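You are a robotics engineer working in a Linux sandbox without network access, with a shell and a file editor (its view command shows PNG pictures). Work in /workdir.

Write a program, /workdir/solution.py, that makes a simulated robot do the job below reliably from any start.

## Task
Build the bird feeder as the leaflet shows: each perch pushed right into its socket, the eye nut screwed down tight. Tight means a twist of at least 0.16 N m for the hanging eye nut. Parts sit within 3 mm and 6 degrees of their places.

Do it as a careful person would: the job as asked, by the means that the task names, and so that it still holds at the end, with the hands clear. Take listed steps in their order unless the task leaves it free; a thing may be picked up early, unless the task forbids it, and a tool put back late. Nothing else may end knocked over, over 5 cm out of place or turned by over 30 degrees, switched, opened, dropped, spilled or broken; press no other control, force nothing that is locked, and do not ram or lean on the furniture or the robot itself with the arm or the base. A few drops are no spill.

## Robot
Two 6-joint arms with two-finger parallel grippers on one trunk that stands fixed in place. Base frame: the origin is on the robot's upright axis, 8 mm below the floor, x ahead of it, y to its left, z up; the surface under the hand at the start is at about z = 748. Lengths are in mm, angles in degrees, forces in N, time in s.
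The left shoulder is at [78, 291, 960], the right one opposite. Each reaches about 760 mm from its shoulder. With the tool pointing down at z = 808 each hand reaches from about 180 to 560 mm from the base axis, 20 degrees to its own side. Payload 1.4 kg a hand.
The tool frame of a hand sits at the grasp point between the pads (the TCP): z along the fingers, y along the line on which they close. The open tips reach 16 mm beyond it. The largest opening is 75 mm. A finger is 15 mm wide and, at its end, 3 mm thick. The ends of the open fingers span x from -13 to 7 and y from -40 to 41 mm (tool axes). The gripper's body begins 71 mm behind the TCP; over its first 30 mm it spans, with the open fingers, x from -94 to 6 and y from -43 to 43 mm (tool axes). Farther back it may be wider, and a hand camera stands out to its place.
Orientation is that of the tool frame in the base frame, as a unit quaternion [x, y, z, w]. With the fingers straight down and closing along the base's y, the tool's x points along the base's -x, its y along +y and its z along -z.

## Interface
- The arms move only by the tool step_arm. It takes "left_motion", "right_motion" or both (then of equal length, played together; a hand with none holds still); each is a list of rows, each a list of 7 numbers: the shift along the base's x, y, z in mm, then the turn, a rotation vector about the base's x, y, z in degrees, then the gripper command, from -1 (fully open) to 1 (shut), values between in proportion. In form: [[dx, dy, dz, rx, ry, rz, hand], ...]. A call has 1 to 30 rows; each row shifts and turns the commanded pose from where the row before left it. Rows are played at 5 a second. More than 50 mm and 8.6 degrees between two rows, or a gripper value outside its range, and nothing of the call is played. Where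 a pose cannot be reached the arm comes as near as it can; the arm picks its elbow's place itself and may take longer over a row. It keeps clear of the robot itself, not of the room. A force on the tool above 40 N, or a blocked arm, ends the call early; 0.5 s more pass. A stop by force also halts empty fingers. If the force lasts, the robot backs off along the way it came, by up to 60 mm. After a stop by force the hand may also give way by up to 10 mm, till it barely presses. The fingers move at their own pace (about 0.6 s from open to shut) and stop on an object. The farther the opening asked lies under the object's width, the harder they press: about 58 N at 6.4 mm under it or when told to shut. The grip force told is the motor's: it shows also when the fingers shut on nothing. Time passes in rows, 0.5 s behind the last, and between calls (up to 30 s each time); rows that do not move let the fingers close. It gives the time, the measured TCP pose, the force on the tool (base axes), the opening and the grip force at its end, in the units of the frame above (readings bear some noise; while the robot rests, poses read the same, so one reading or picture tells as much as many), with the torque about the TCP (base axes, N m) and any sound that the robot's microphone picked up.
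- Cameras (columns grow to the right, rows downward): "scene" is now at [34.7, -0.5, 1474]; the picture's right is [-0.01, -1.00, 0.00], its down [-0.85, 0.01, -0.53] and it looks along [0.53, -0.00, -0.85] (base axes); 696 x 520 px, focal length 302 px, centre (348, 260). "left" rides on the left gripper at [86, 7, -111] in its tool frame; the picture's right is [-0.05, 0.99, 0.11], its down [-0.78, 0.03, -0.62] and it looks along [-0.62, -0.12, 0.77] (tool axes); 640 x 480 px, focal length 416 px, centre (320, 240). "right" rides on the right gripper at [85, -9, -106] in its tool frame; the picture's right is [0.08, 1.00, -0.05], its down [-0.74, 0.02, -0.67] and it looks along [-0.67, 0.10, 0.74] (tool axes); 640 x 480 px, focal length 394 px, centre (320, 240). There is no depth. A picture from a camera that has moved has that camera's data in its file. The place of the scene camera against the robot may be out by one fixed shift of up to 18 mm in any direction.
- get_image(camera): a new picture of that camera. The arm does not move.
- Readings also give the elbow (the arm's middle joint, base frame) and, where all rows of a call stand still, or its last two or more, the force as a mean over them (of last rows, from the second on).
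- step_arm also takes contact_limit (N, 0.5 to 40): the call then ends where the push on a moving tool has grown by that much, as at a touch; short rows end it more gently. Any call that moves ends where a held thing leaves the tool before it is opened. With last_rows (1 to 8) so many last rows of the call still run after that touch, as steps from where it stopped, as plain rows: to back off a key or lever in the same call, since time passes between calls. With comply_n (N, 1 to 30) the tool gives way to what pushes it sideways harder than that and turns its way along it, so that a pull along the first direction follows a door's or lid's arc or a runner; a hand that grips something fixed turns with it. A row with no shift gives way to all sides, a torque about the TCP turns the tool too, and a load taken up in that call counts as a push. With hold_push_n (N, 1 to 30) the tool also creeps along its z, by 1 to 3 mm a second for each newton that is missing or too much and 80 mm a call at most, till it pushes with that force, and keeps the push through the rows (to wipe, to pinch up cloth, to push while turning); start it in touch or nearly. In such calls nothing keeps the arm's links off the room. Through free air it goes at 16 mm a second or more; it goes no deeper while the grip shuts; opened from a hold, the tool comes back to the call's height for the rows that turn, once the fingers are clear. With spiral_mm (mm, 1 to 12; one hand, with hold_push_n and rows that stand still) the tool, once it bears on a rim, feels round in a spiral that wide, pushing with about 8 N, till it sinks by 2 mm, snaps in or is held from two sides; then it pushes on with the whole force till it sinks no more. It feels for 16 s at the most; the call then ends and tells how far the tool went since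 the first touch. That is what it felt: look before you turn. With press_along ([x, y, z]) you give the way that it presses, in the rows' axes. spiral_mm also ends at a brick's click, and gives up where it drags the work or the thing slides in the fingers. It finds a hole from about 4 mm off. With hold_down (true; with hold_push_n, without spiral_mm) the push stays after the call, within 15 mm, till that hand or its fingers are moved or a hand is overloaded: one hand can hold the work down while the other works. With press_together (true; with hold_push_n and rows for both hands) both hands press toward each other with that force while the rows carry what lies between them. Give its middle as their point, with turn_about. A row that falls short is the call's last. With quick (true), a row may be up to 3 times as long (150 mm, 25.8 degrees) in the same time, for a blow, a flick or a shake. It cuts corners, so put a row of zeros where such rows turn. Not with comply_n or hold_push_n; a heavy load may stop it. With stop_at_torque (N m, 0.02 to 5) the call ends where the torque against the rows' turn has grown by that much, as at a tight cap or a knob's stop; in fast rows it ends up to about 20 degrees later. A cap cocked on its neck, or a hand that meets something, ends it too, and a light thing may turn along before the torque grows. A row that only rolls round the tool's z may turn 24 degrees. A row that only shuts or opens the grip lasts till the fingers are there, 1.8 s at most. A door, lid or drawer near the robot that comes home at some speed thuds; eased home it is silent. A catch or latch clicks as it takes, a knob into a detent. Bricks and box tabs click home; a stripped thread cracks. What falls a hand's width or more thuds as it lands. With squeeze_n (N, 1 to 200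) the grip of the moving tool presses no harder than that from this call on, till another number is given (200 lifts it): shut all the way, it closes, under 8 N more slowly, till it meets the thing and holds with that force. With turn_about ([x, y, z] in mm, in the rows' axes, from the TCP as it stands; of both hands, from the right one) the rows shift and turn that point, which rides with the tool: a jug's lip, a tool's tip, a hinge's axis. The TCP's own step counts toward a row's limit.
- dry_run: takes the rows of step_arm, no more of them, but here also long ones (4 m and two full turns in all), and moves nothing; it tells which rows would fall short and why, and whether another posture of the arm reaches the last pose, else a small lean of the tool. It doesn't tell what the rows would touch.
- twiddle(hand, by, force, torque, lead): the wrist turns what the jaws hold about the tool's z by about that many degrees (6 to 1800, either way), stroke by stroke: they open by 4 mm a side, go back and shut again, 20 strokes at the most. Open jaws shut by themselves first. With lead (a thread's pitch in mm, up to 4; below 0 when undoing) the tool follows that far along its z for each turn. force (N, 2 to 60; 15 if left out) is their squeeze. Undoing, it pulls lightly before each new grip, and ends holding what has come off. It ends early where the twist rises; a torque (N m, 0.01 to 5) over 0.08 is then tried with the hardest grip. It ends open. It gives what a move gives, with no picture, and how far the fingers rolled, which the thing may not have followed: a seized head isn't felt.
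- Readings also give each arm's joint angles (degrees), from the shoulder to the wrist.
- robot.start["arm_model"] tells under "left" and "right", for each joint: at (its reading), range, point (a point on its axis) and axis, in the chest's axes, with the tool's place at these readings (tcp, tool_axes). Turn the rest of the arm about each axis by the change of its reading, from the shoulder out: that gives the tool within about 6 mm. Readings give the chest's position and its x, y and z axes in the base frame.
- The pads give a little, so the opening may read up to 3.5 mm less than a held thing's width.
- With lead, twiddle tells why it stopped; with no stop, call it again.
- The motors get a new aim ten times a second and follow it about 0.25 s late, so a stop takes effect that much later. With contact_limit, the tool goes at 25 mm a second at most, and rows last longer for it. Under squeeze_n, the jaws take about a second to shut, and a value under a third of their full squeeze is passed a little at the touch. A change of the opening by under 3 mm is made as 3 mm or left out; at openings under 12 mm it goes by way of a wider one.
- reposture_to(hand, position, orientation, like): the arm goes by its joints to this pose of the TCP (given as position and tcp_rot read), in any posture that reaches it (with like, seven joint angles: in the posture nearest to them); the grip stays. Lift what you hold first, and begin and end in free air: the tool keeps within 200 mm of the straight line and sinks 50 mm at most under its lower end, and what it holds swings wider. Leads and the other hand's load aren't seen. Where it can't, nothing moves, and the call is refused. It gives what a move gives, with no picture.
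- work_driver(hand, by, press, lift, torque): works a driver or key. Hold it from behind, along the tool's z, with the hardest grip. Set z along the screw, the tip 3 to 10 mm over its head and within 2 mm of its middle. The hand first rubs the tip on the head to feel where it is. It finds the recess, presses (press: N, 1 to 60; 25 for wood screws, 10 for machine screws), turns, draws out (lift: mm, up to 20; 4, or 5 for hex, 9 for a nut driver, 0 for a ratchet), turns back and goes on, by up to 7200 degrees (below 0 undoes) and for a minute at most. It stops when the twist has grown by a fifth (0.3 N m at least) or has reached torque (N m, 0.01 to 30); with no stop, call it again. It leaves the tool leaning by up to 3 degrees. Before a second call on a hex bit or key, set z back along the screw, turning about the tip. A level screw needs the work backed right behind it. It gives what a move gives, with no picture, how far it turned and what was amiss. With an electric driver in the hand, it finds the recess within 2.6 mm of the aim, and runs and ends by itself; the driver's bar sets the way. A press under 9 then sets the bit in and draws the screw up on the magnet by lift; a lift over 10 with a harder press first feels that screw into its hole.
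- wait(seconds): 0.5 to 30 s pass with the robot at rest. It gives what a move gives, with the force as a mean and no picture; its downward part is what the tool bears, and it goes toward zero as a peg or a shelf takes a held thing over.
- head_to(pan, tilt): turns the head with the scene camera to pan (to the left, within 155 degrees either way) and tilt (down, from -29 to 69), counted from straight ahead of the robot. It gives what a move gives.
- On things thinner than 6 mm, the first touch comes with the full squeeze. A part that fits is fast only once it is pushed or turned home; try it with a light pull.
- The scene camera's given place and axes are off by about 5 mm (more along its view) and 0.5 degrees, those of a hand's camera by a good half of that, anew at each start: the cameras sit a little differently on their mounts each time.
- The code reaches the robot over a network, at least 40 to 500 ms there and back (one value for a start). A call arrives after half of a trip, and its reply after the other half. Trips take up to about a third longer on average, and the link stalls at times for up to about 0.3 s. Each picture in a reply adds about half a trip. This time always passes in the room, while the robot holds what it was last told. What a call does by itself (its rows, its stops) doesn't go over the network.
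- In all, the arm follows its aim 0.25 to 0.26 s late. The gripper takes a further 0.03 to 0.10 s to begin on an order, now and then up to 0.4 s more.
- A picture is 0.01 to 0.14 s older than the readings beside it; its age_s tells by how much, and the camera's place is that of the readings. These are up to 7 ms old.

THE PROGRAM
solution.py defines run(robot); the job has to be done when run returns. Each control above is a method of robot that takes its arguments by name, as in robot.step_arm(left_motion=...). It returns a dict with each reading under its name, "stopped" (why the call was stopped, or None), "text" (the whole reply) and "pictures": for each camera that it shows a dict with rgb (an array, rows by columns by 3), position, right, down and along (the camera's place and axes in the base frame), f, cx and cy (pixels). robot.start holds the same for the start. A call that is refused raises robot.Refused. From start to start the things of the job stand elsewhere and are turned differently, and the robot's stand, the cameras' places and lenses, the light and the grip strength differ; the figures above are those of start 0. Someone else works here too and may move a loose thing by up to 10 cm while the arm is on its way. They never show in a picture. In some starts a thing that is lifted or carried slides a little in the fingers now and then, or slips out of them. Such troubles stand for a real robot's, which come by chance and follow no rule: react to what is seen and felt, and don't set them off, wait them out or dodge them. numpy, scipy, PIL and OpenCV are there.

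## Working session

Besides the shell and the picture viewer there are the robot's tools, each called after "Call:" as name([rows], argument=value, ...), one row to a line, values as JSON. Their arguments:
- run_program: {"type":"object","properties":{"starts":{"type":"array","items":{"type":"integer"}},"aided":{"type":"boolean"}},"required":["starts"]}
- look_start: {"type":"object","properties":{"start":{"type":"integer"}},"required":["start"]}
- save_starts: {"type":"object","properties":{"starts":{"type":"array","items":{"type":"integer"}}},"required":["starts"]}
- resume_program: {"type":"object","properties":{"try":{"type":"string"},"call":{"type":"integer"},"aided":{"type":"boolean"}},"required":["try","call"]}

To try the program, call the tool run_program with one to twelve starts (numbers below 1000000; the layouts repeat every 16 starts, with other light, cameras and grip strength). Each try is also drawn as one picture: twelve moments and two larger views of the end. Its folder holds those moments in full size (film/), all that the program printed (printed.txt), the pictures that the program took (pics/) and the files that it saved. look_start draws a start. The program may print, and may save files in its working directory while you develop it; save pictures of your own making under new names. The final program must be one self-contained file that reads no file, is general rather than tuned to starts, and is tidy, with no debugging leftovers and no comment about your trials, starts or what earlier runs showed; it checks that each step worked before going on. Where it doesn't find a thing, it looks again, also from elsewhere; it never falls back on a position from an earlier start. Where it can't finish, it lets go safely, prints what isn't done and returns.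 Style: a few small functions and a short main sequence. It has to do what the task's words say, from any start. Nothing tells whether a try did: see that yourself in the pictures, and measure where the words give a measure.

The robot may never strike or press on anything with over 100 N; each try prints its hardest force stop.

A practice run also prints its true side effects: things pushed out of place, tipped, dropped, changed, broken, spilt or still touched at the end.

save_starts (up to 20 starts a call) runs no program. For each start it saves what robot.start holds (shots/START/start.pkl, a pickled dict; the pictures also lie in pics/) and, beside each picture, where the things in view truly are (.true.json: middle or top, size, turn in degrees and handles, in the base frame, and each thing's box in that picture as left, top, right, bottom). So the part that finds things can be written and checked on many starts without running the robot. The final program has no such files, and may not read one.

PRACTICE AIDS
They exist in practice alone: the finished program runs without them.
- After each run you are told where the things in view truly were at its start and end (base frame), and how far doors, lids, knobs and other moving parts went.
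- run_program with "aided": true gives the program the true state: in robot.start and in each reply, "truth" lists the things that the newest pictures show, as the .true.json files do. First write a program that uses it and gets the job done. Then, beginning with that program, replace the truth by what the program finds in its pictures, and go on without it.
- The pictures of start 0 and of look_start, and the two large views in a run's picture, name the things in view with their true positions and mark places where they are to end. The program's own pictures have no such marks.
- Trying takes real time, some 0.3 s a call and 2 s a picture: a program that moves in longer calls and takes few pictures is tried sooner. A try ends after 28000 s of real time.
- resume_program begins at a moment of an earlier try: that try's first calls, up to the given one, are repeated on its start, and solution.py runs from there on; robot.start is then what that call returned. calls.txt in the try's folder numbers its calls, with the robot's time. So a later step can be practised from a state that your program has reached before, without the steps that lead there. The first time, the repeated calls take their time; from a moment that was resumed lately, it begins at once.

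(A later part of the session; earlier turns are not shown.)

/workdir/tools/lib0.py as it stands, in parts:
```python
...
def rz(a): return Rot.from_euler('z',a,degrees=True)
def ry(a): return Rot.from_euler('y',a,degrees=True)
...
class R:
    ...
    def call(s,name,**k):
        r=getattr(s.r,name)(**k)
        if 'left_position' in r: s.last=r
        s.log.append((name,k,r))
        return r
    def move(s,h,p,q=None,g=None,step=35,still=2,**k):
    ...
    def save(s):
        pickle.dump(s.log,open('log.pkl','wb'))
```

```bash
cd /workdir; ls -R runs/003_start3 | head -40; cat runs/003_start3/calls.txt; python - <<'E'
import pickle
L=pickle.load(open('runs/003_start3/log.pkl','rb'))
for n,k,r in L[1:2]+L[6:7]:
    print(n,r['text']); print(r.keys())
print(L[3][2].keys(), L[3][2]['truth'])
E
```

```text
runs/003_start3:
calls.txt
film
film.png
log.pkl
pics
printed.txt
solution.py

runs/003_start3/film:
00_0s.png
01_0s.png
02_6s.png
03_6s.png
04_6s.png
05_12s.png
06_12s.png
07_14s.png
08_14s.png
09_14s.png
10_14s.png
11_14s.png

runs/003_start3/pics:
000_left.json
000_left.png
000_right.json
000_right.png
000_scene.json
000_scene.png
005_right.json
005_right.png
007_right.json
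007_right.png
009_right.json
009_right.png
011_right.json
011_right.png
015_right.json
015_right.png
1 1.6 s step_arm
2 3.0 s step_arm
3 5.6 s step_arm
4 5.6 s get_image
5 7.3 s step_arm
6 7.3 s get_image
7 8.4 s step_arm
8 8.4 s get_image
9 9.3 s step_arm
10 9.3 s get_image
11 11.8 s step_arm
12 13.4 s step_arm
13 13.4 s get_image
14 13.6 s get_image
step_arm t: 3.0
left_position: [298.5, 379.3, 995.9]
left_tcp_rot: [0.003, 1.0, 0.006, -0.007]
left_contact_force: [-0.5, -0.7, -0.9]
left_torque: [0.05, 0.02, -0.02]
left_grip_width: 75.0
left_gripper_force: 0.0
left_joint angles: [-15.1, 5.2, 0.0, 95.7, 79.6, 90.9, -15.4]
left_elbow: [102.1, 310.8, 1223.0]
right_position: [326.2, -319.5, 1030.3]
right_tcp_rot: [0.001, 1.0, -0.004, 0.001]
right_contact_force: [-4.9, 0.3, -2.7]
right_torque: [0.01, -0.01, -0.01]
right_grip_width: 75.0
right_gripper_force: 0.0
right_joint angles: [-3.4, 9.4, 0.0, 82.9, 87.6, 90.4, -3.3]
right_elbow: [122.9, -304.1, 1219.9]
right hand out of reach, approached as far as the arm can: row 4 (row 4: joint 4 at its end (1 is at the shoulder); short by 22.0 mm and 0.0 degrees)
right joints allow a turn about the tool's z of: [130.0, -120.0]
chest position: [-0.2, 0.2, 959.9]
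chest axes: [[1.0, 0.0, 0.0], [0.0, 1.0, 0.0], [0.0, 0.0, 1.0]]
head pan, tilt: [2.9, 48.3]
dict_keys(['stopped', 'text', 't', 'left_position', 'left_tcp_rot', 'left_contact_force', 'left_torque', 'left_grip_width', 'left_gripper_force', 'left_joint angles', 'left_elbow', 'right_position', 'right_tcp_rot', 'right_contact_force', 'right_torque', 'right_grip_width', 'right_gripper_force', 'right_joint angles', 'right_elbow', 'right hand out of reach, approached as far as the arm can', "right joints allow a turn about the tool's z of", 'chest position', 'chest axes', 'head pan, tilt', 'truth', 'pictures'])
step_arm t: 8.4
left_position: [298.5, 379.2, 995.9]
left_tcp_rot: [0.003, 1.0, 0.006, -0.007]
left_contact_force: [-0.1, -0.9, -1.8]
left_torque: [-0.03, -0.03, 0.02]
left_grip_width: 75.0
left_gripper_force: 0.0
left_joint angles: [-15.1, 5.2, 0.0, 95.7, 79.7, 90.9, -15.4]
left_elbow: [102.1, 310.8, 1223.0]
right_position: [636.2, -140.2, 1061.7]
right_tcp_rot: [-0.002, 0.905, 0.0, 0.426]
right_contact_force: [-3.1, -1.4, -0.6]
right_torque: [0.05, -0.07, 0.05]
right_grip_width: 75.0
right_gripper_force: 0.0
right_joint angles: [18.5, 53.8, 0.0, 17.8, 59.6, 104.0, 11.9]
right_elbow: [280.9, -226.1, 1116.0]
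right hand out of reach, approached as far as the arm can: row 2 (row 2: the arm is stretched; short by 9.0 mm and 0.0 degrees)
right joints allow a turn about the tool's z of: [100.0, 0.0]
chest position: [-0.2, 0.2, 959.9]
chest axes: [[1.0, 0.0, 0.0], [0.0, 1.0, 0.0], [0.0, 0.0, 1.0]]
head pan, tilt: [2.9, 48.3]
dict_keys(['stopped', 'text', 't', 'left_position', 'left_tcp_rot', 'left_contact_force', 'left_torque', 'left_grip_width', 'left_gripper_force', 'left_joint angles', 'left_elbow', 'right_position', 'right_tcp_rot', 'right_contact_force', 'right_torque', 'right_grip_width', 'right_gripper_force', 'right_joint angles', 'right_elbow', 'right hand out of reach, approached as far as the arm can', "right joints allow a turn about the tool's z of", 'chest position', 'chest axes', 'head pan, tilt', 'truth', 'pictures'])
dict_keys(['stopped', 'text', 'taken', 'truth', 'pictures']) [{'name': 'feeder base', 'centre': [528.0, 56.0, 877.0], 'size': [146.0, 146.0, 258.0], 'yaw': 102.0, 'tilt': 0, 'foot_top_z': [748.0, 1006.0]}, {'name': 'seed cone', 'centre': [348.0, 401.0, 766.0], 'size': [40.0, 40.0, 37.0], 'yaw': 148.0, 'tilt': 0, 'foot_top_z': [748.0, 784.0]}, {'name': 'port ring', 'centre': [538.0, 329.0, 778.0], 'size': [100.0, 59.0, 61.0], 'yaw': 7.0, 'tilt': 0, 'foot_top_z': [748.0, 808.0]}, {'name': 'wooden perch', 'centre': [415.0, -125.0, 763.0], 'size': [73.0, 8.0, 8.0], 'yaw': -93.0, 'tilt': 0, 'foot_top_z': [759.0, 767.0]}, {'name': 'wooden perch', 'centre': [452.0, -127.0, 763.0], 'size': [73.0, 8.0, 8.0], 'yaw': 87.0, 'tilt': 0, 'foot_top_z': [759.0, 767.0]}, {'name': 'seed tube', 'centre': [483.0, 235.0, 774.0], 'size': [59.0, 59.0, 52.0], 'yaw': 26.0, 'tilt': 0, 'foot_top_z': [748.0, 800.0]}, {'name': 'port ring', 'centre': [490.0, 419.0, 778.0], 'size':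 [100.0, 59.0, 61.0], 'yaw': 49.0, 'tilt': 0, 'foot_top_z': [748.0, 808.0]}, {'name': 'wooden perch', 'centre': [489.0, -129.0, 763.0], 'size': [73.0, 8.0, 8.0], 'yaw': -93.0, 'tilt': 0, 'foot_top_z': [759.0, 767.0]}, {'name': 'wooden perch', 'centre': [527.0, -131.0, 763.0], 'size': [73.0, 8.0, 8.0], 'yaw': -91.0, 'tilt': 0, 'foot_top_z': [759.0, 767.0]}, {'name': 'seed tube', 'centre': [445.0, 526.0, 774.0], 'size': [59.0, 59.0, 52.0], 'yaw': -17.0, 'tilt': 0, 'foot_top_z': [748.0, 800.0]}, {'name': 'tube lid', 'centre': [607.0, -241.0, 760.0], 'size': [59.0, 59.0, 25.0], 'yaw': -165.0, 'tilt': 0, 'foot_top_z': [748.0, 773.0]}, {'name': 'rain roof', 'centre': [435.0, -279.0, 767.0], 'size': [123.0, 123.0, 38.0], 'yaw': 172.0, 'tilt': 0, 'foot_top_z': [748.0, 786.0]}, {'name': 'hanging eye nut', 'centre': [601.0, -124.0, 756.0], 'size': [35.0, 21.0, 46.0], 'yaw': -21.0, 'tilt': 106, 'foot_top_z': [740.0, 773.0]}, {'name': 'perch rest', 'centre': [471.0, -128.0, 755.0], 'size': [64.0, 156.0, 14.0], 'yaw': -93.0, 'tilt': 0, 'foot_top_z': [748.0, 762.0]}, {'name': 'leaflet', 'centre': [832.0, 17.0, 880.0], 'size': [417.0, 191.0, 264.0], 'yaw': -78.0, 'tilt': 0, 'foot_top_z': [748.0, 1012.0]}]
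```

View /workdir/runs/003_start3/film.png

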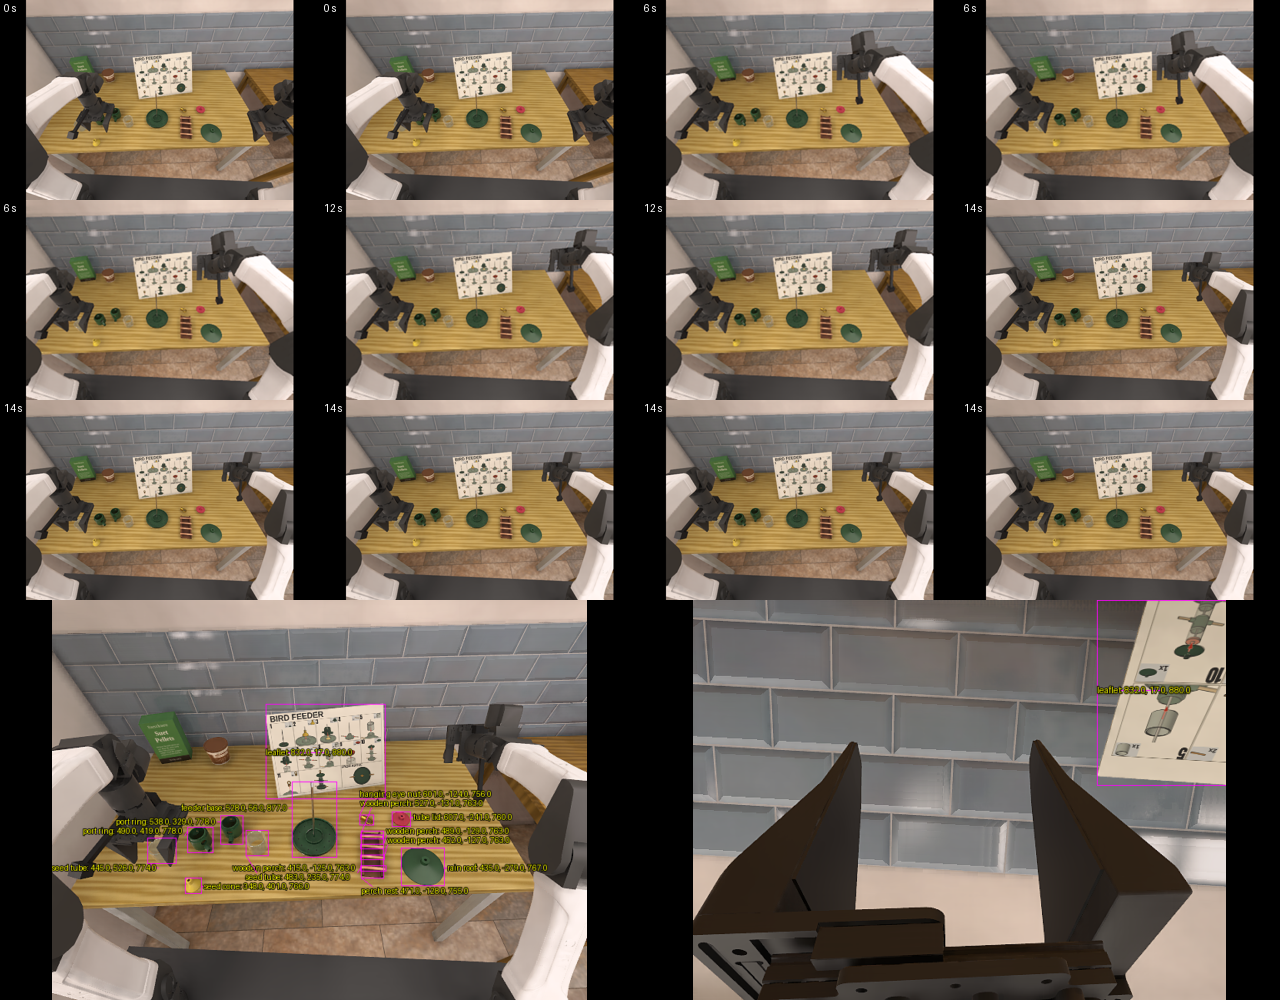

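```bash
cd /workdir; cat > tools/kin.py <<'E'
import numpy as np
from scipy.spatial.transform import Rotation as Rot
LIM=np.array([[-148,173],[-88,118],[16,175],[-88,88],[2,178],[-118,118]],float)
def ik(hand,p,R):
    """joint angles (6) and margin in degrees"""
    s=1 if hand=='left' else -1
    R=R.as_matrix() if isinstance(R,Rot) else R
    W=np.asarray(p,float)-R@np.array([44.0,0,166.4])
    d=W[:2]-np.array([60,300*s]); r=np.hypot(*d); e=np.array([d[0]/r,d[1]/r,0]); n=np.array([-e[1],e[0],0])
    j1=-s*np.degrees(np.arctan2(e[1],e[0]))
    z=R[:,2]; zn=z@n; zp=z-zn*n; zp/=np.linalg.norm(zp)
    pit=np.degrees(np.arctan2(zp@e,zp[2]))%360
    j5=90-s*np.degrees(np.arcsin(np.clip(zn,-1,1)))
    P=W-74*zp; a=(P[:2]-np.array([60,300*s]))@e[:2]-20; b=P[2]-960
    L1,L2=264.0,252.24; D=np.hypot(a,b); c=(D*D-L1*L1-L2*L2)/(2*L1*L2)
    if c>1: return None,-(D-L1-L2)-5
    q=np.arccos(max(c,-1)); j2=np.degrees(np.arctan2(a,b)-np.arctan2(L2*np.sin(q),L1+L2*np.cos(q))); j3=np.degrees(q)+13.76
    j4=pit-j2-j3
    x0=np.cross(n,zp); y0=np.cross(z,x0)
    j6=s*np.degrees(np.arctan2(-(R[:,0]@y0),R[:,0]@x0))
    J=np.array([j1,j2,j3,j4,j5,j6])
    return J,min((J-LIM[:,0]).min(),(LIM[:,1]-J).min())
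E
python - <<'E'
import sys; sys.path.insert(0,'/workdir/tools')
from kin import *
import pickle
L=pickle.load(open('/workdir/runs/003_start3/log.pkl','rb'))
for n,k,r in L:
    if n=='step_arm':
        for h in ('left','right'):
            print(h,ik(h,r[h+'_position'],Rot.from_quat(r[h+'_tcp_rot']))[0].round(1),r[h+'_joint angles'])
for s in range(5):
    m=pickle.load(open(f'/workdir/shots/{s}/start.pkl','rb'))['arm_model']['left']
    P=np.array(m['point']);A=np.array(m['axis']);T=np.array(m['tool_axes'])
    print(T@(np.array(m['tcp'])-P[6]),T@(np.array(m['tcp'])-P[5]),T@(np.array(m['tcp'])-P[4]))
E
```

```text
left [-15.1   5.2  95.7  79.7  89.1 -15.5] [-15.1, 5.2, 0.0, 95.7, 79.6, 90.9, -15.4]
right [-20.1   6.2  99.9  73.7  89.5 -19.7] [-20.0, 6.2, 0.0, 99.9, 73.7, 90.6, -19.8]
left [-15.1   5.2  95.7  79.7  89.1 -15.5] [-15.1, 5.2, 0.0, 95.7, 79.6, 90.9, -15.4]
right [-3.4  9.4 82.9 87.6 89.5 -3.3] [-3.4, 9.4, 0.0, 82.9, 87.6, 90.4, -3.3]
left [-15.1   5.2  95.7  79.7  89.1 -15.5] [-15.1, 5.2, 0.0, 95.7, 79.6, 90.9, -15.4]
right [15.7 19.9 66.7 50.  79.3 11.1] [15.7, 19.9, 0.0, 66.8, 50.0, 100.7, 11.1]
left [-15.1   5.2  95.7  79.7  89.1 -15.5] [-15.1, 5.2, 0.0, 95.7, 79.7, 90.9, -15.4]
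right [13.5 42.2 38.1 49.5 79.8  8.7] [13.5, 42.3, 0.0, 37.9, 49.7, 100.2, 8.6]
left [-15.1   5.2  95.7  79.7  89.1 -15.5] [-15.1, 5.2, 0.0, 95.7, 79.7, 90.9, -15.4]
right [18.5 53.2 18.9 58.9 75.9 11.9] [18.5, 53.8, 0.0, 17.8, 59.6, 104.0, 11.9]
left [-15.1   5.2  95.7  79.7  89.1 -15.5] [-15.1, 5.2, 0.0, 95.7, 79.7, 90.9, -15.4]Traceback (most recent call last):
  File "<stdin>", line 8, in <module>
AttributeError: 'NoneType' object has no attribute 'round'
```

```bash
cd /workdir; sed -i 's/j5=90-s\*np/j5=90+s*np/' tools/kin.py; python - <<'E'
import sys; sys.path.insert(0,'/workdir/tools')
from kin import *
import pickle
for s in range(5):
    m=pickle.load(open(f'/workdir/shots/{s}/start.pkl','rb'))['arm_model']['left']
    P=np.array(m['point']);A=np.array(m['axis']);T=np.array(m['tool_axes'])
    print(T@(np.array(m['tcp'])-P[6]),T@(np.array(m['tcp'])-P[5]),T@(np.array(m['tcp'])-P[4]))
DOWN=Rot.from_quat([0,1,0,0])
# highest TCP z by distance from the shoulder's axis and pitch
for th in (0,5,10,15,20,30,45,55,60,75,90):
    out=[]
    for r in range(200,800,50):
        zs=[z for z in range(740,1300,5) if ik('left',[60+r,300,z],Rot.from_euler('y',-th,degrees=True)*DOWN)[1]>1]
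        out.append(f'{min(zs)}-{max(zs)}' if zs else '   -    ')
    print(th,' '.join(f'{o:>9}' for o in out))
print('   ',' '.join(f'{o:>9}' for o in range(200,800,50)))
E
cat tools/lib0.py > solution.py; cat >> solution.py <<'E'
def run(robot):
    s=R(robot)
    s.move('right',[400,-330,1000],ry(-25)*DOWN)
    s.move('right',[560,-120,1060],rz(15)*ry(-45)*DOWN); s.call('get_image',camera='right')
    s.move('right',[680,-110,1040],rz(15)*ry(-50)*DOWN); r=s.call('get_image',camera='right')
    s.move('right',[710,-100,950],rz(15)*ry(-50)*DOWN); s.call('get_image',camera='right')
    s.move('right',[700,-110,880],rz(15)*ry(-55)*DOWN); s.call('get_image',camera='right')
    s.move('right',[500,-300,1000],ry(-45)*DOWN)
    s.move('left',[450,300,1000],ry(-25)*DOWN)
    s.move('left',[660,170,1040],rz(-15)*ry(-50)*DOWN); r=s.call('get_image',camera='left')
    s.move('left',[690,150,1000],rz(-15)*ry(-55)*DOWN); r=s.call('get_image',camera='left')
    s.move('left',[670,160,940],rz(-15)*ry(-50)*DOWN); s.call('get_image',camera='left')
    s.move('left',[650,170,880],rz(-15)*ry(-55)*DOWN); s.call('get_image',camera='left')
    s.call('get_image',camera='scene')
    s.save()
E
```

```text
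[4.3956880e+01 1.6100000e-02 1.3098438e+02] [ 78.97436  18.26166 166.25086] [ 4.4103380e+01 -2.2348000e-01  2.4028638e+02]
[ 4.4027350e+01 -8.6170000e-02  1.3096266e+02] [ 78.24209  19.63791 166.27972] [ 43.78464   0.42459 240.26383]
[ 4.4041000e+01 -6.1100000e-02  1.3106408e+02] [ 78.72672  19.01253 166.33276] [ 43.70924   0.54476 240.36752]
[ 4.3980080e+01 -3.0900000e-03  1.3101239e+02] [ 8.3476630e+01 -9.7890000e-02  1.6632058e+02] [ 43.95137  -0.81636 240.3059 ]
[4.4047040e+01 6.2760000e-02 1.3092088e+02] [ 83.23778   5.11472 166.3101 ] [ 44.00312   0.45298 240.22196]
0  740-1025  740-1025  740-1015   740-995   740-960   740-900     -         -         -         -         -         -    
5  740-1045  740-1045  740-1040  740-1025   740-995   740-945   740-830     -         -         -         -         -    
10  740-1060  740-1065  740-1065  740-1050  740-1025   740-980   740-900     -         -         -         -         -    
15  740-1080  740-1085  740-1085  740-1075  740-1050  740-1015   740-945   740-790     -         -         -         -    
20  740-1100  740-1110  740-1110  740-1100  740-1080  740-1045   740-990   740-880     -         -         -         -    
30  740-1140  740-1150  740-1155  740-1150  740-1135  740-1105  740-1055   740-985   740-865     -         -         -    
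45  840-1210  740-1225  740-1230  740-1225  740-1210  740-1180  740-1145  740-1095  740-1025   740-915     -         -    
55  880-1260  855-1275  740-1280  740-1270  740-1255  740-1230  740-1195  740-1155  740-1100  740-1020   740-870     -    
60  895-1285  880-1295  775-1295  740-1295  740-1275  740-1255  740-1225  740-1185  740-1135  740-1060   740-950     -    
75  990-1295  945-1295  925-1295  850-1295  820-1295  775-1295  740-1295  740-1265  740-1225  740-1165  740-1090   775-935
90 1080-1295 1005-1295 1000-1295  940-1295  930-1295  915-1295  880-1295  830-1295  740-1295  740-1250  740-1185  755-1075
          200       250       300       350       400       450       500       550       600       650       700       750
```

Call:
run_program(starts=[3])

```text
start 3: the program ran to its end; ended at 21 s after 20 calls; force stops 0; side effects: none; picture: runs/004_start3/film.png
truly, at the start (base frame, mm): feeder base middle [528.0, 56.0, 877.0], turned 102.0 degrees; seed cone middle [348.0, 401.0, 766.0], turned 148.0 degrees; port ring middle [538.0, 329.0, 778.0], turned 7.0 degrees; wooden perch middle [415.0, -125.0, 763.0], turned -93.0 degrees; wooden perch middle [452.0, -127.0, 763.0], turned 87.0 degrees; seed tube middle [483.0, 235.0, 774.0], turned 26.0 degrees; port ring middle [490.0, 419.0, 778.0], turned 49.0 degrees; wooden perch middle [489.0, -129.0, 763.0], turned -93.0 degrees; wooden perch middle [527.0, -131.0, 763.0], turned -91.0 degrees; seed tube middle [445.0, 526.0, 774.0], turned -17.0 degrees; tube lid middle [607.0, -241.0, 760.0], turned -165.0 degrees; rain roof middle [435.0, -279.0, 767.0], turned 172.0 degrees; hanging eye nut middle [601.0, -124.0, 756.0], turned -21.0 degrees; perch rest middle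 [471.0, -128.0, 755.0], turned -93.0 degrees
truly, at the end (base frame, mm): feeder base middle [528.0, 56.0, 877.0], turned 102.0 degrees; seed cone middle [348.0, 401.0, 766.0], turned 148.0 degrees; port ring middle [538.0, 329.0, 778.0], turned 7.0 degrees; wooden perch middle [415.0, -125.0, 763.0], turned -93.0 degrees; wooden perch middle [452.0, -127.0, 763.0], turned 87.0 degrees; seed tube middle [483.0, 235.0, 774.0], turned 26.0 degrees; port ring middle [490.0, 419.0, 778.0], turned 49.0 degrees; wooden perch middle [489.0, -129.0, 763.0], turned -93.0 degrees; wooden perch middle [527.0, -131.0, 763.0], turned -91.0 degrees; tube lid middle [607.0, -241.0, 760.0], turned -165.0 degrees; rain roof middle [435.0, -279.0, 767.0], turned 172.0 degrees; hanging eye nut middle [601.0, -124.0, 756.0], turned -21.0 degrees; leaflet middle [832.0, 17.0, 880.0], turned -78.0 degrees; perch rest middle [471.0, -128.0, 755.0], turned -93.0 degrees; mealworms pot middle [920.0, 486.0, 789.0], turned -52.0 degrees
right cmd [ 400. -330. 1000.] err [-2.4 -2.9 -5.3] [0.  1.3 0. ] F [1.1, -1.7, -0.9] None [-6.0, 2.4, 0.0, 99.4, 54.6, 87.5, -5.6]
right cmd [ 560. -120. 1060.] err [-5.2 -3.3 -0.4] [-0.2  0.6  0.1] F [-4.6, -2.0, -1.8] None [20.5, 28.9, 0.0, 58.5, 48.5, 93.7, 3.9]
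right cmd [ 680. -110. 1040.] err [-45.7  -6.6   8. ] [-0.6  1.6 -0.2] F [-3.1, -1.1, 0.4] None [18.3, 55.9, 0.0, 16.2, 59.8, 92.8, 2.2]
right cmd [ 710. -100.  950.] err [-45.1  -6.5  18.4] [-0.5  0.9 -0.1] F [-0.3, -0.5, 0.8] None [18.3, 54.4, 0.0, 38.8, 37.8, 92.7, 2.1]
right cmd [ 700. -110.  880.] err [-45.5  -5.2   2.3] [-0.6  2.4 -0.1] F [5.9, 1.3, -0.4] None [17.7, 48.2, 0.0, 72.3, 6.9, 92.3, 1.8]
right cmd [ 500. -300. 1000.] err [-41.8  -3.7   8.1] [-0.4  1.1 -0.2] F [2.9, 0.7, 0.4] None [-0.5, -1.9, 0.0, 108.4, 29.5, 90.1, -0.5]
left cmd [ 450.  300. 1000.] err [-3.2  0.2  1.1] [ 0.1  0.  -0.1] F [-0.3, -1.0, 0.8] None [0.0, 11.8, 0.0, 87.5, 55.7, 90.0, -0.2]
left cmd [ 660.  170. 1040.] err [1.5 3.  2.4] [ 0.1 -0.5  0.5] F [0.3, 1.2, 0.6] None [11.5, 52.7, 0.0, 25.3, 51.5, 87.8, -2.1]
left cmd [ 690.  150. 1000.] err [-0.1  1.9  0.1] [-0.  -0.  -0.2] F [4.5, -2.0, 1.5] None [12.8, 52.1, 0.0, 39.9, 33.0, 88.1, -1.3]
left cmd [670. 160. 940.] err [ -2.7   0.  -11.9] [0.2 1.4 0. ] F [4.8, -1.7, 0.0] None [12.6, 49.3, 0.0, 57.2, 24.9, 88.1, -1.5]
left cmd [650. 170. 880.] err [-0.8 -0.5 -8.6] [0.2 0.9 0.4] F [5.7, -0.9, -1.0] None [12.0, 44.2, 0.0, 83.3, -1.6, 87.8, -1.5]
```

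```bash
cd /workdir; ls runs/004_start3/pics/*.png; cat > tools/mont.py <<'E'
import sys
from PIL import Image, ImageDraw
def mont(files,out,cols=3,rot=False,scale=1.0,crop=None):
    ims=[]
    for f in files:
        im=Image.open(f).convert('RGB') if isinstance(f,str) else Image.fromarray(f)
        if crop: im=im.crop(crop)
        if rot and 'scene' not in str(f): im=im.rotate(180)
        if scale!=1: im=im.resize((int(im.width*scale),int(im.height*scale)),Image.LANCZOS)
        if isinstance(f,str): ImageDraw.Draw(im).text((4,4),f.split('/')[-1],fill=(255,0,255))
        ims.append(im)
    w=max(i.width for i in ims);h=max(i.height for i in ims); cols=min(cols,len(ims))
    M=Image.new('RGB',(w*cols,h*((len(ims)+cols-1)//cols)))
    for i,im in enumerate(ims): M.paste(im,((i%cols)*w,(i//cols)*h))
    M.save(out)
if __name__=='__main__':
    import argparse
    a=argparse.ArgumentParser(); a.add_argument('f',nargs='+'); a.add_argument('-o',default='/workdir/tmp/m.png'); a.add_argument('-c',type=int,default=3); a.add_argument('-r',action='store_true'); a.add_argument('-s',type=float,default=1); a.add_argument('-k',default=None)
    a=a.parse_args(); mont(a.f,a.o,a.c,a.r,a.s,tuple(map(int,a.k.split(','))) if a.k else None)
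E
python tools/mont.py -r $(ls runs/004_start3/pics/*.png | grep -v 000_ | grep -v scene)
```

```text
runs/004_start3/pics/000_left.png
runs/004_start3/pics/000_right.png
runs/004_start3/pics/000_scene.png
runs/004_start3/pics/003_right.png
runs/004_start3/pics/006_right.png
runs/004_start3/pics/008_right.png
runs/004_start3/pics/010_right.png
runs/004_start3/pics/015_left.png
runs/004_start3/pics/018_left.png
runs/004_start3/pics/020_left.png
runs/004_start3/pics/022_left.png
runs/004_start3/pics/023_scene.png
```

View /workdir/tmp/m.png

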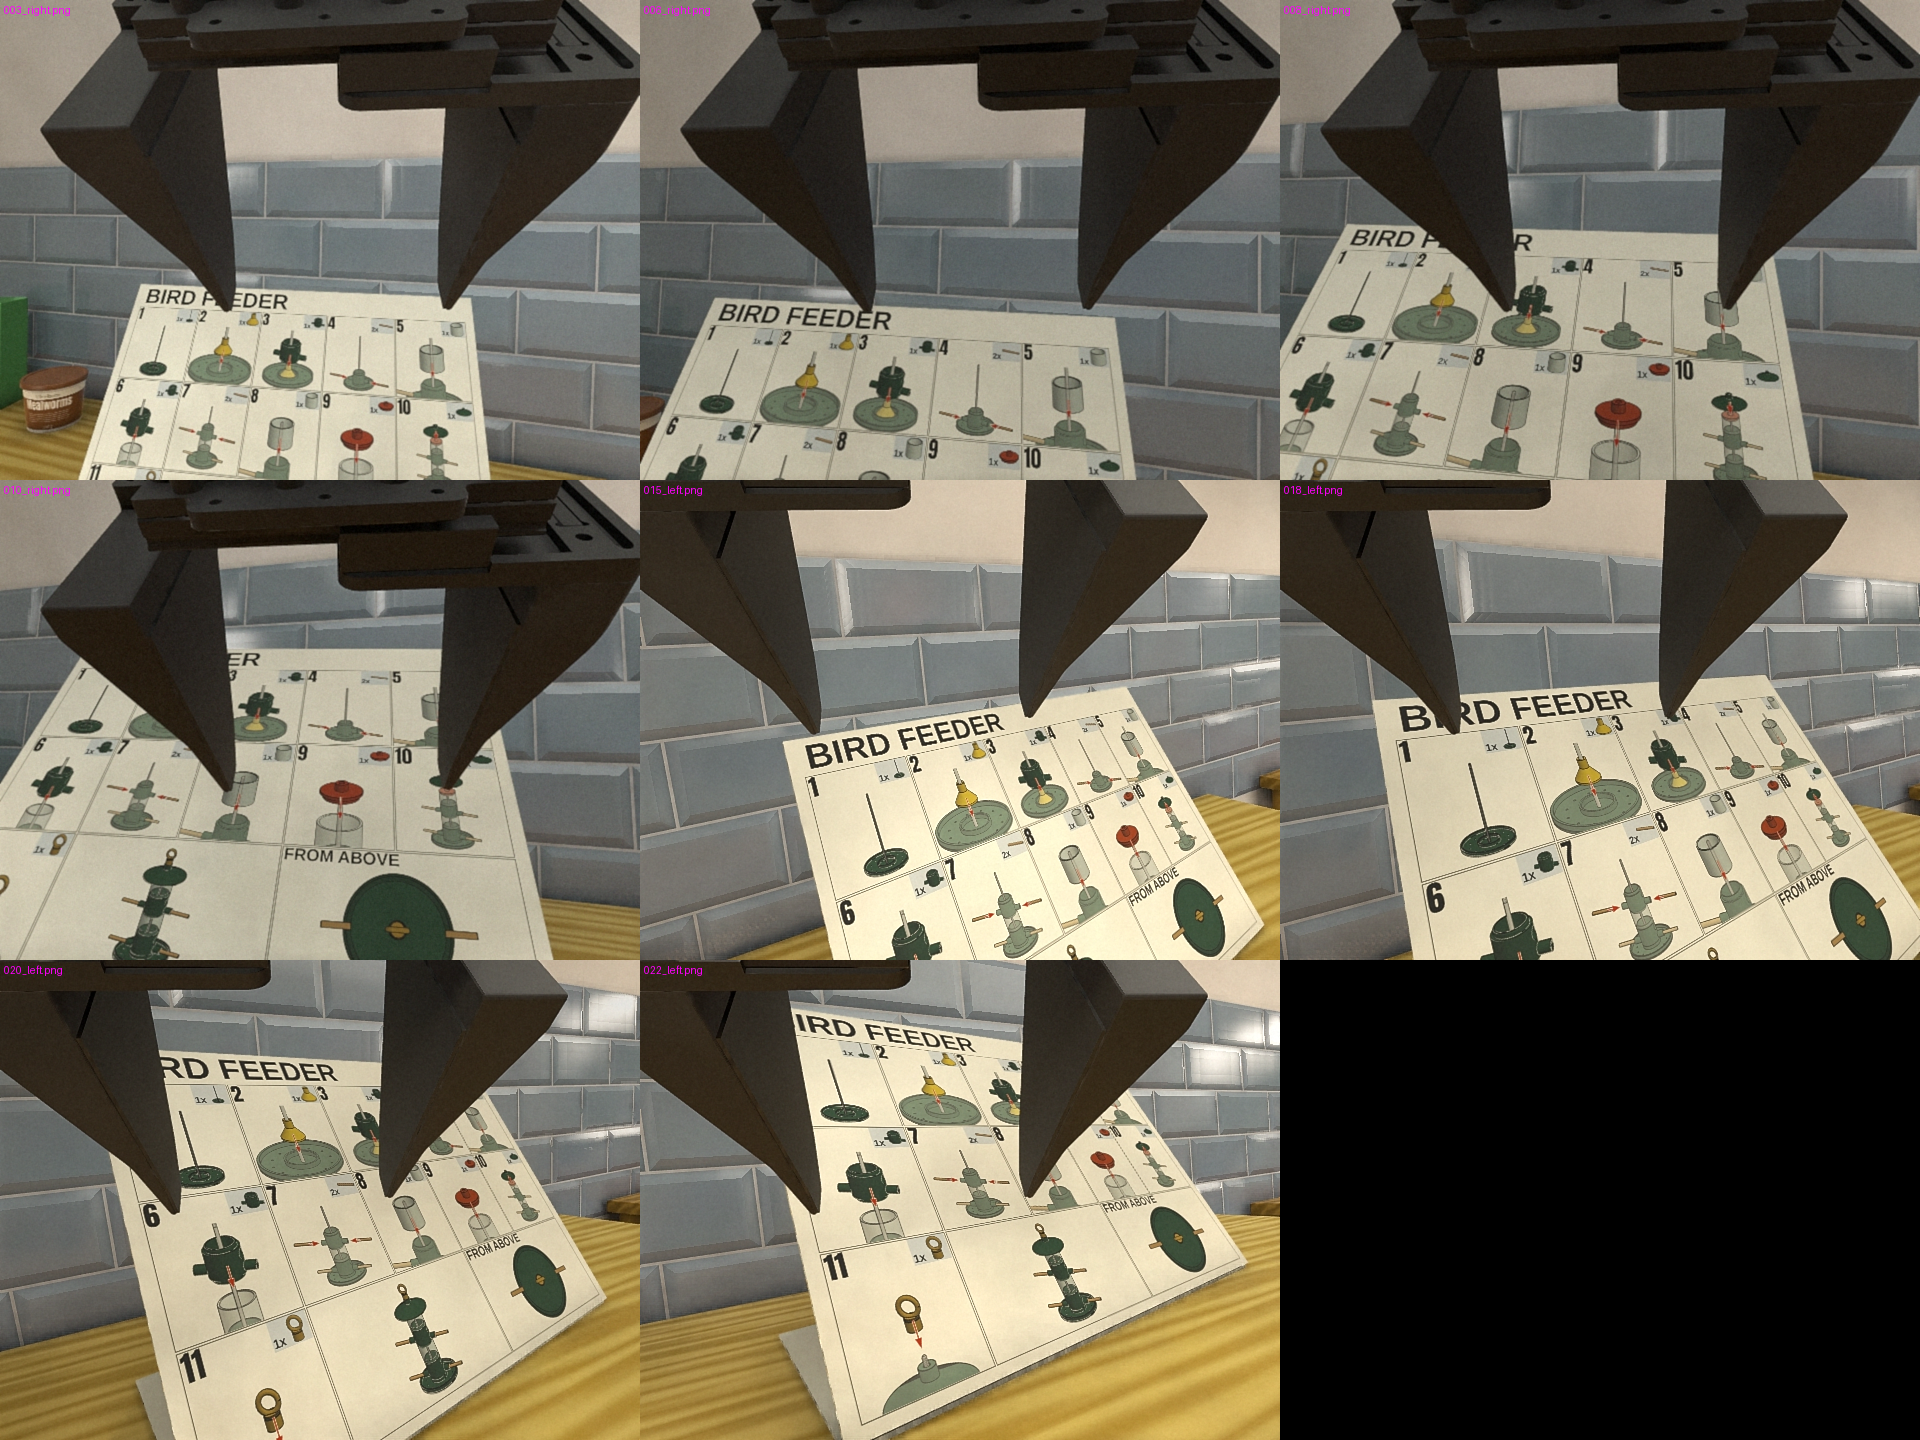

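```bash
cd /workdir; cat tools/lib0.py tools/kin.py > solution.py; cat >> solution.py <<'E'
def run(robot):
    s=R(robot)
    def look(h,T,yaw,pitch,dist,el=None):
        # the target appears ~14 degrees above the picture's centre row
        q=rz(yaw)*ry(-pitch)*DOWN
        cam=np.array([86,0,-108.]); d=np.array([-np.sin(np.radians(22)),0,np.cos(np.radians(22))])
        p=np.array(T,float)-q.apply(cam+d*dist)
        print('look',T,p.round(),ik(h,p,q))
        if ik(h,p,q)[1]<2: return
        s.move(h,p,q); s.call('get_image',camera=h)
    L='left';Rr='right'
    look(L,[348,401,766],0,-15,200)
    s.move(L,[400,350,920])
    look(L,[538,329,790],0,-15,190)
    look(L,[538,329,778],0,25,215)
    s.move(L,[450,350,920])
    look(L,[490,419,778],0,25,215)
    s.move(L,[450,350,920])
    look(L,[490,419,778],30,10,205)
    s.move(L,[450,300,920])
    look(L,[483,235,778],0,10,205)
    s.move(L,[380,300,920])
    look(L,[348,401,766],30,20,200)
    s.move(L,[380,300,950],DOWN)
    look(Rr,[601,-124,756],20,0,180)
    look(Rr,[601,-124,756],20,25,185)
    s.move(Rr,[500,-200,900])
    look(Rr,[607,-241,760],0,25,190)
    s.move(Rr,[450,-200,900])
    look(Rr,[435,-279,767],0,20,220)
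    s.move(Rr,[450,-200,900])
    look(Rr,[471,-128,755],20,0,220)
    look(Rr,[471,-128,755],50,20,220)
    s.move(Rr,[400,-100,900])
    look(Rr,[528,56,760],40,15,260)
    s.move(Rr,[400,-100,950])
    look(Rr,[528,56,990],40,55,210)
    s.move(Rr,[400,-150,950],ry(-45)*DOWN)
    s.save()
E
python - <<'E'
from PIL import Image
import json
M=Image.new('RGB',(4*480,4*360))
for s in range(16):
    im=Image.open(f'/workdir/shots/{s}/pics/000_scene.png')
    M.paste(im.crop((240,40,480,220)).resize((480,360),Image.LANCZOS),((s%4)*480,(s//4)*360))
M.save('/workdir/tmp/leaf.png')
E
```

```text
(no output)
```

Call:
run_program(starts=[3])

```text
start 3: the program ran to its end; ended at 48 s after 36 calls; force stops 0; side effects: none; picture: runs/005_start3/film.png
truly, at the start (base frame, mm): feeder base middle [528.0, 56.0, 877.0], turned 102.0 degrees; seed cone middle [348.0, 401.0, 766.0], turned 148.0 degrees; port ring middle [538.0, 329.0, 778.0], turned 7.0 degrees; wooden perch middle [415.0, -125.0, 763.0], turned -93.0 degrees; wooden perch middle [452.0, -127.0, 763.0], turned 87.0 degrees; seed tube middle [483.0, 235.0, 774.0], turned 26.0 degrees; port ring middle [490.0, 419.0, 778.0], turned 49.0 degrees; wooden perch middle [489.0, -129.0, 763.0], turned -93.0 degrees; wooden perch middle [527.0, -131.0, 763.0], turned -91.0 degrees; seed tube middle [445.0, 526.0, 774.0], turned -17.0 degrees; tube lid middle [607.0, -241.0, 760.0], turned -165.0 degrees; rain roof middle [435.0, -279.0, 767.0], turned 172.0 degrees; hanging eye nut middle [601.0, -124.0, 756.0], turned -21.0 degrees; perch rest middle [471.0, -128.0, 755.0], turned -93.0 degrees
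truly, at the end (base frame, mm): feeder base middle [528.0, 56.0, 877.0], turned 102.0 degrees; seed cone middle [348.0, 401.0, 766.0], turned 148.0 degrees; port ring middle [538.0, 329.0, 778.0], turned 7.0 degrees; wooden perch middle [415.0, -125.0, 763.0], turned -93.0 degrees; wooden perch middle [452.0, -127.0, 763.0], turned 87.0 degrees; seed tube middle [483.0, 235.0, 774.0], turned 26.0 degrees; port ring middle [490.0, 419.0, 778.0], turned 49.0 degrees; wooden perch middle [489.0, -129.0, 763.0], turned -93.0 degrees; wooden perch middle [527.0, -131.0, 763.0], turned -91.0 degrees; seed tube middle [445.0, 526.0, 774.0], turned -17.0 degrees; tube lid middle [607.0, -241.0, 760.0], turned -165.0 degrees; rain roof middle [435.0, -279.0, 767.0], turned 172.0 degrees; hanging eye nut middle [601.0, -124.0, 756.0], turned -21.0 degrees; perch rest middle [471.0, -128.0, 755.0], turned -93.0 degrees
 -0.2  0.1] F [-6.9, -3.3, -0.1] None [17.6, 57.9, 0.0, 54.0, 42.9, 89.0, -2.1]
right cmd [ 500. -200.  900.] err [ 2.5  1.5 -4. ] [-0.3 -0.3 -0.1] F [4.4, 0.8, 0.2] None [12.6, 28.8, 0.0, 88.5, 37.8, 87.2, -6.8]
look [607, -241, 760] [ 592. -241.  828.] (array([ 6.71405664, 52.00397136, 65.03157639, 38.11513919, 92.83214667,
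        6.08997008]), np.float64(49.03157638792105))
right cmd [ 591.6 -241.   828. ] err [-3.4 -0.2  2.9] [ 0.2 -0.1  0.7] F [-5.3, -0.1, 0.3] None [6.6, 50.8, 0.0, 66.7, 37.6, 92.4, 5.4]
right cmd [ 450. -200.  900.] err [ 3.1 -0.2 -1.3] [ 0.1 -0.3  0.2] F [3.1, 0.6, -0.1] None [15.4, 18.5, 0.0, 102.6, 34.4, 96.3, 13.8]
look [435, -279, 767] [ 406. -279.  858.] (array([  3.64143473,  13.59013219, 117.86228417,  28.58477022,
        91.24470366,   3.422368  ]), np.float64(57.137715826787044))
right cmd [ 405.5 -279.   858.4] err [-0.7  1.  -2.3] [-0.3  0.3 -0.2] F [3.8, 0.6, 0.4] None [4.0, 14.0, 0.0, 117.9, 28.5, 91.7, 3.8]
right cmd [ 450. -200.  900.] err [-3.1  0.6  1.8] [ 0.3 -0.1  0.2] F [-3.6, -1.9, -0.4] None [15.0, 21.1, 0.0, 97.2, 42.0, 94.8, 14.0]
look [471, -128, 755] [ 474. -127.  851.] (array([22.44755793, 56.90156943, 49.76362723, 73.33480334, 90.        ,
        2.44755793]), np.float64(14.66519666379898))
right cmd [ 474.4 -126.8  851. ] err [ 0.7 -2.3  5.4] [-0.2 -0.8 -0.3] F [-5.0, -2.4, -0.5] None [22.3, 55.8, 0.0, 50.6, 73.0, 90.5, 2.6]
look [471, -128, 755] [ 452. -151.  846.] (array([ 19.79476594,  30.07375776,  97.0519312 ,  35.41315602,
        80.09180741, -28.6799423 ]), np.float64(52.5868439792183))
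right cmd [ 452.1 -150.6  846.4] err [-1.2  0.8 -4.2] [-0.4  0.6  0.2] F [3.5, 0.8, -0.5] None [20.1, 30.8, 0.0, 96.8, 35.6, 80.4, -28.6]
right cmd [ 400. -100.  900.] err [-2.4  0.6 -4.2] [-0.1  0.5  0.3] F [0.2, 0.5, -0.7] None [29.8, 20.9, 0.0, 98.7, 42.1, 82.9, -19.4]
look [528, 56, 760] [493.  27. 886.] (None, np.float64(-19.38063842599888))
right cmd [ 400. -100.  950.] err [-2.   0.5 -5.3] [-0.2  0.7  0.4] F [-0.6, -0.4, -1.8] None [29.8, 19.2, 0.0, 89.8, 53.0, 82.9, -19.4]
look [528, 56, 990] [ 477.   13. 1046.] (array([36.07224347, 17.11965834, 84.95119005, 22.99248126, 86.78340025,
       -2.25523888]), np.float64(65.00751873867029))
right cmd [ 476.8   13.  1045.7] err [-1.9 -1.3 -3.9] [-0.7  0.5  0.2] F [-1.5, -2.9, -1.7] None [36.1, 17.3, 0.0, 85.1, 23.7, 86.8, -2.5]
right cmd [ 400. -150.  950.] err [2.7 5.5 1.2] [ 0.1 -0.   0.7] F [3.0, 3.5, 0.2] None [31.0, -2.7, 0.0, 122.0, 19.9, 110.8, 22.6]
```

View /workdir/tmp/leaf.png

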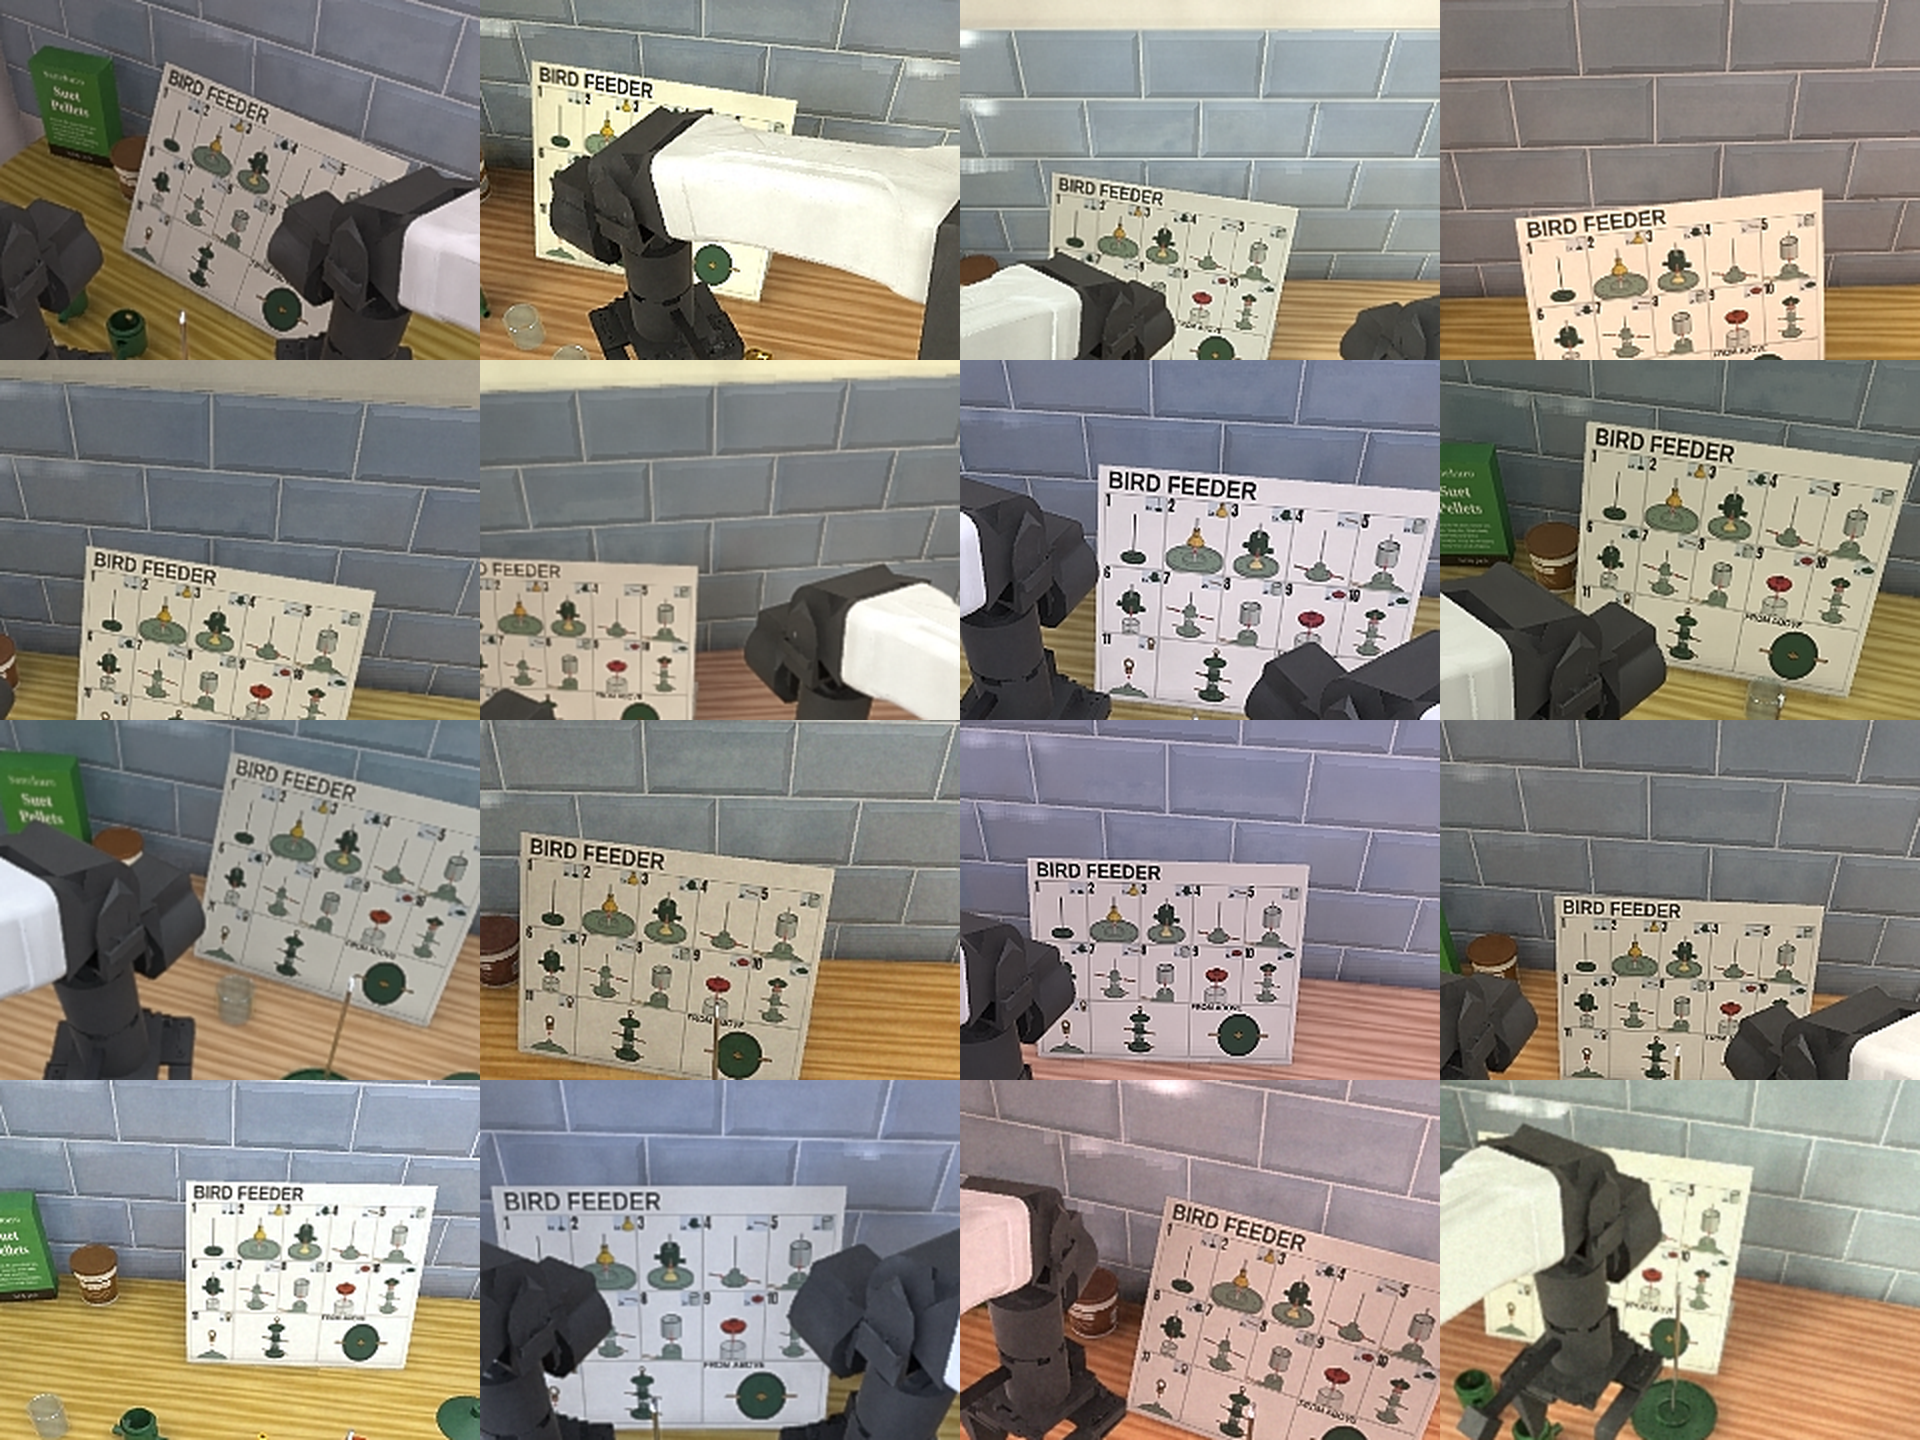

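```bash
cd /workdir; ls runs/005_start3/pics/*.png | wc -l; python tools/mont.py -r -k 60,0,580,300 -s 1.25 $(ls runs/005_start3/pics/*.png | grep -v 000_ | grep -v scene)
```

```text
15
```

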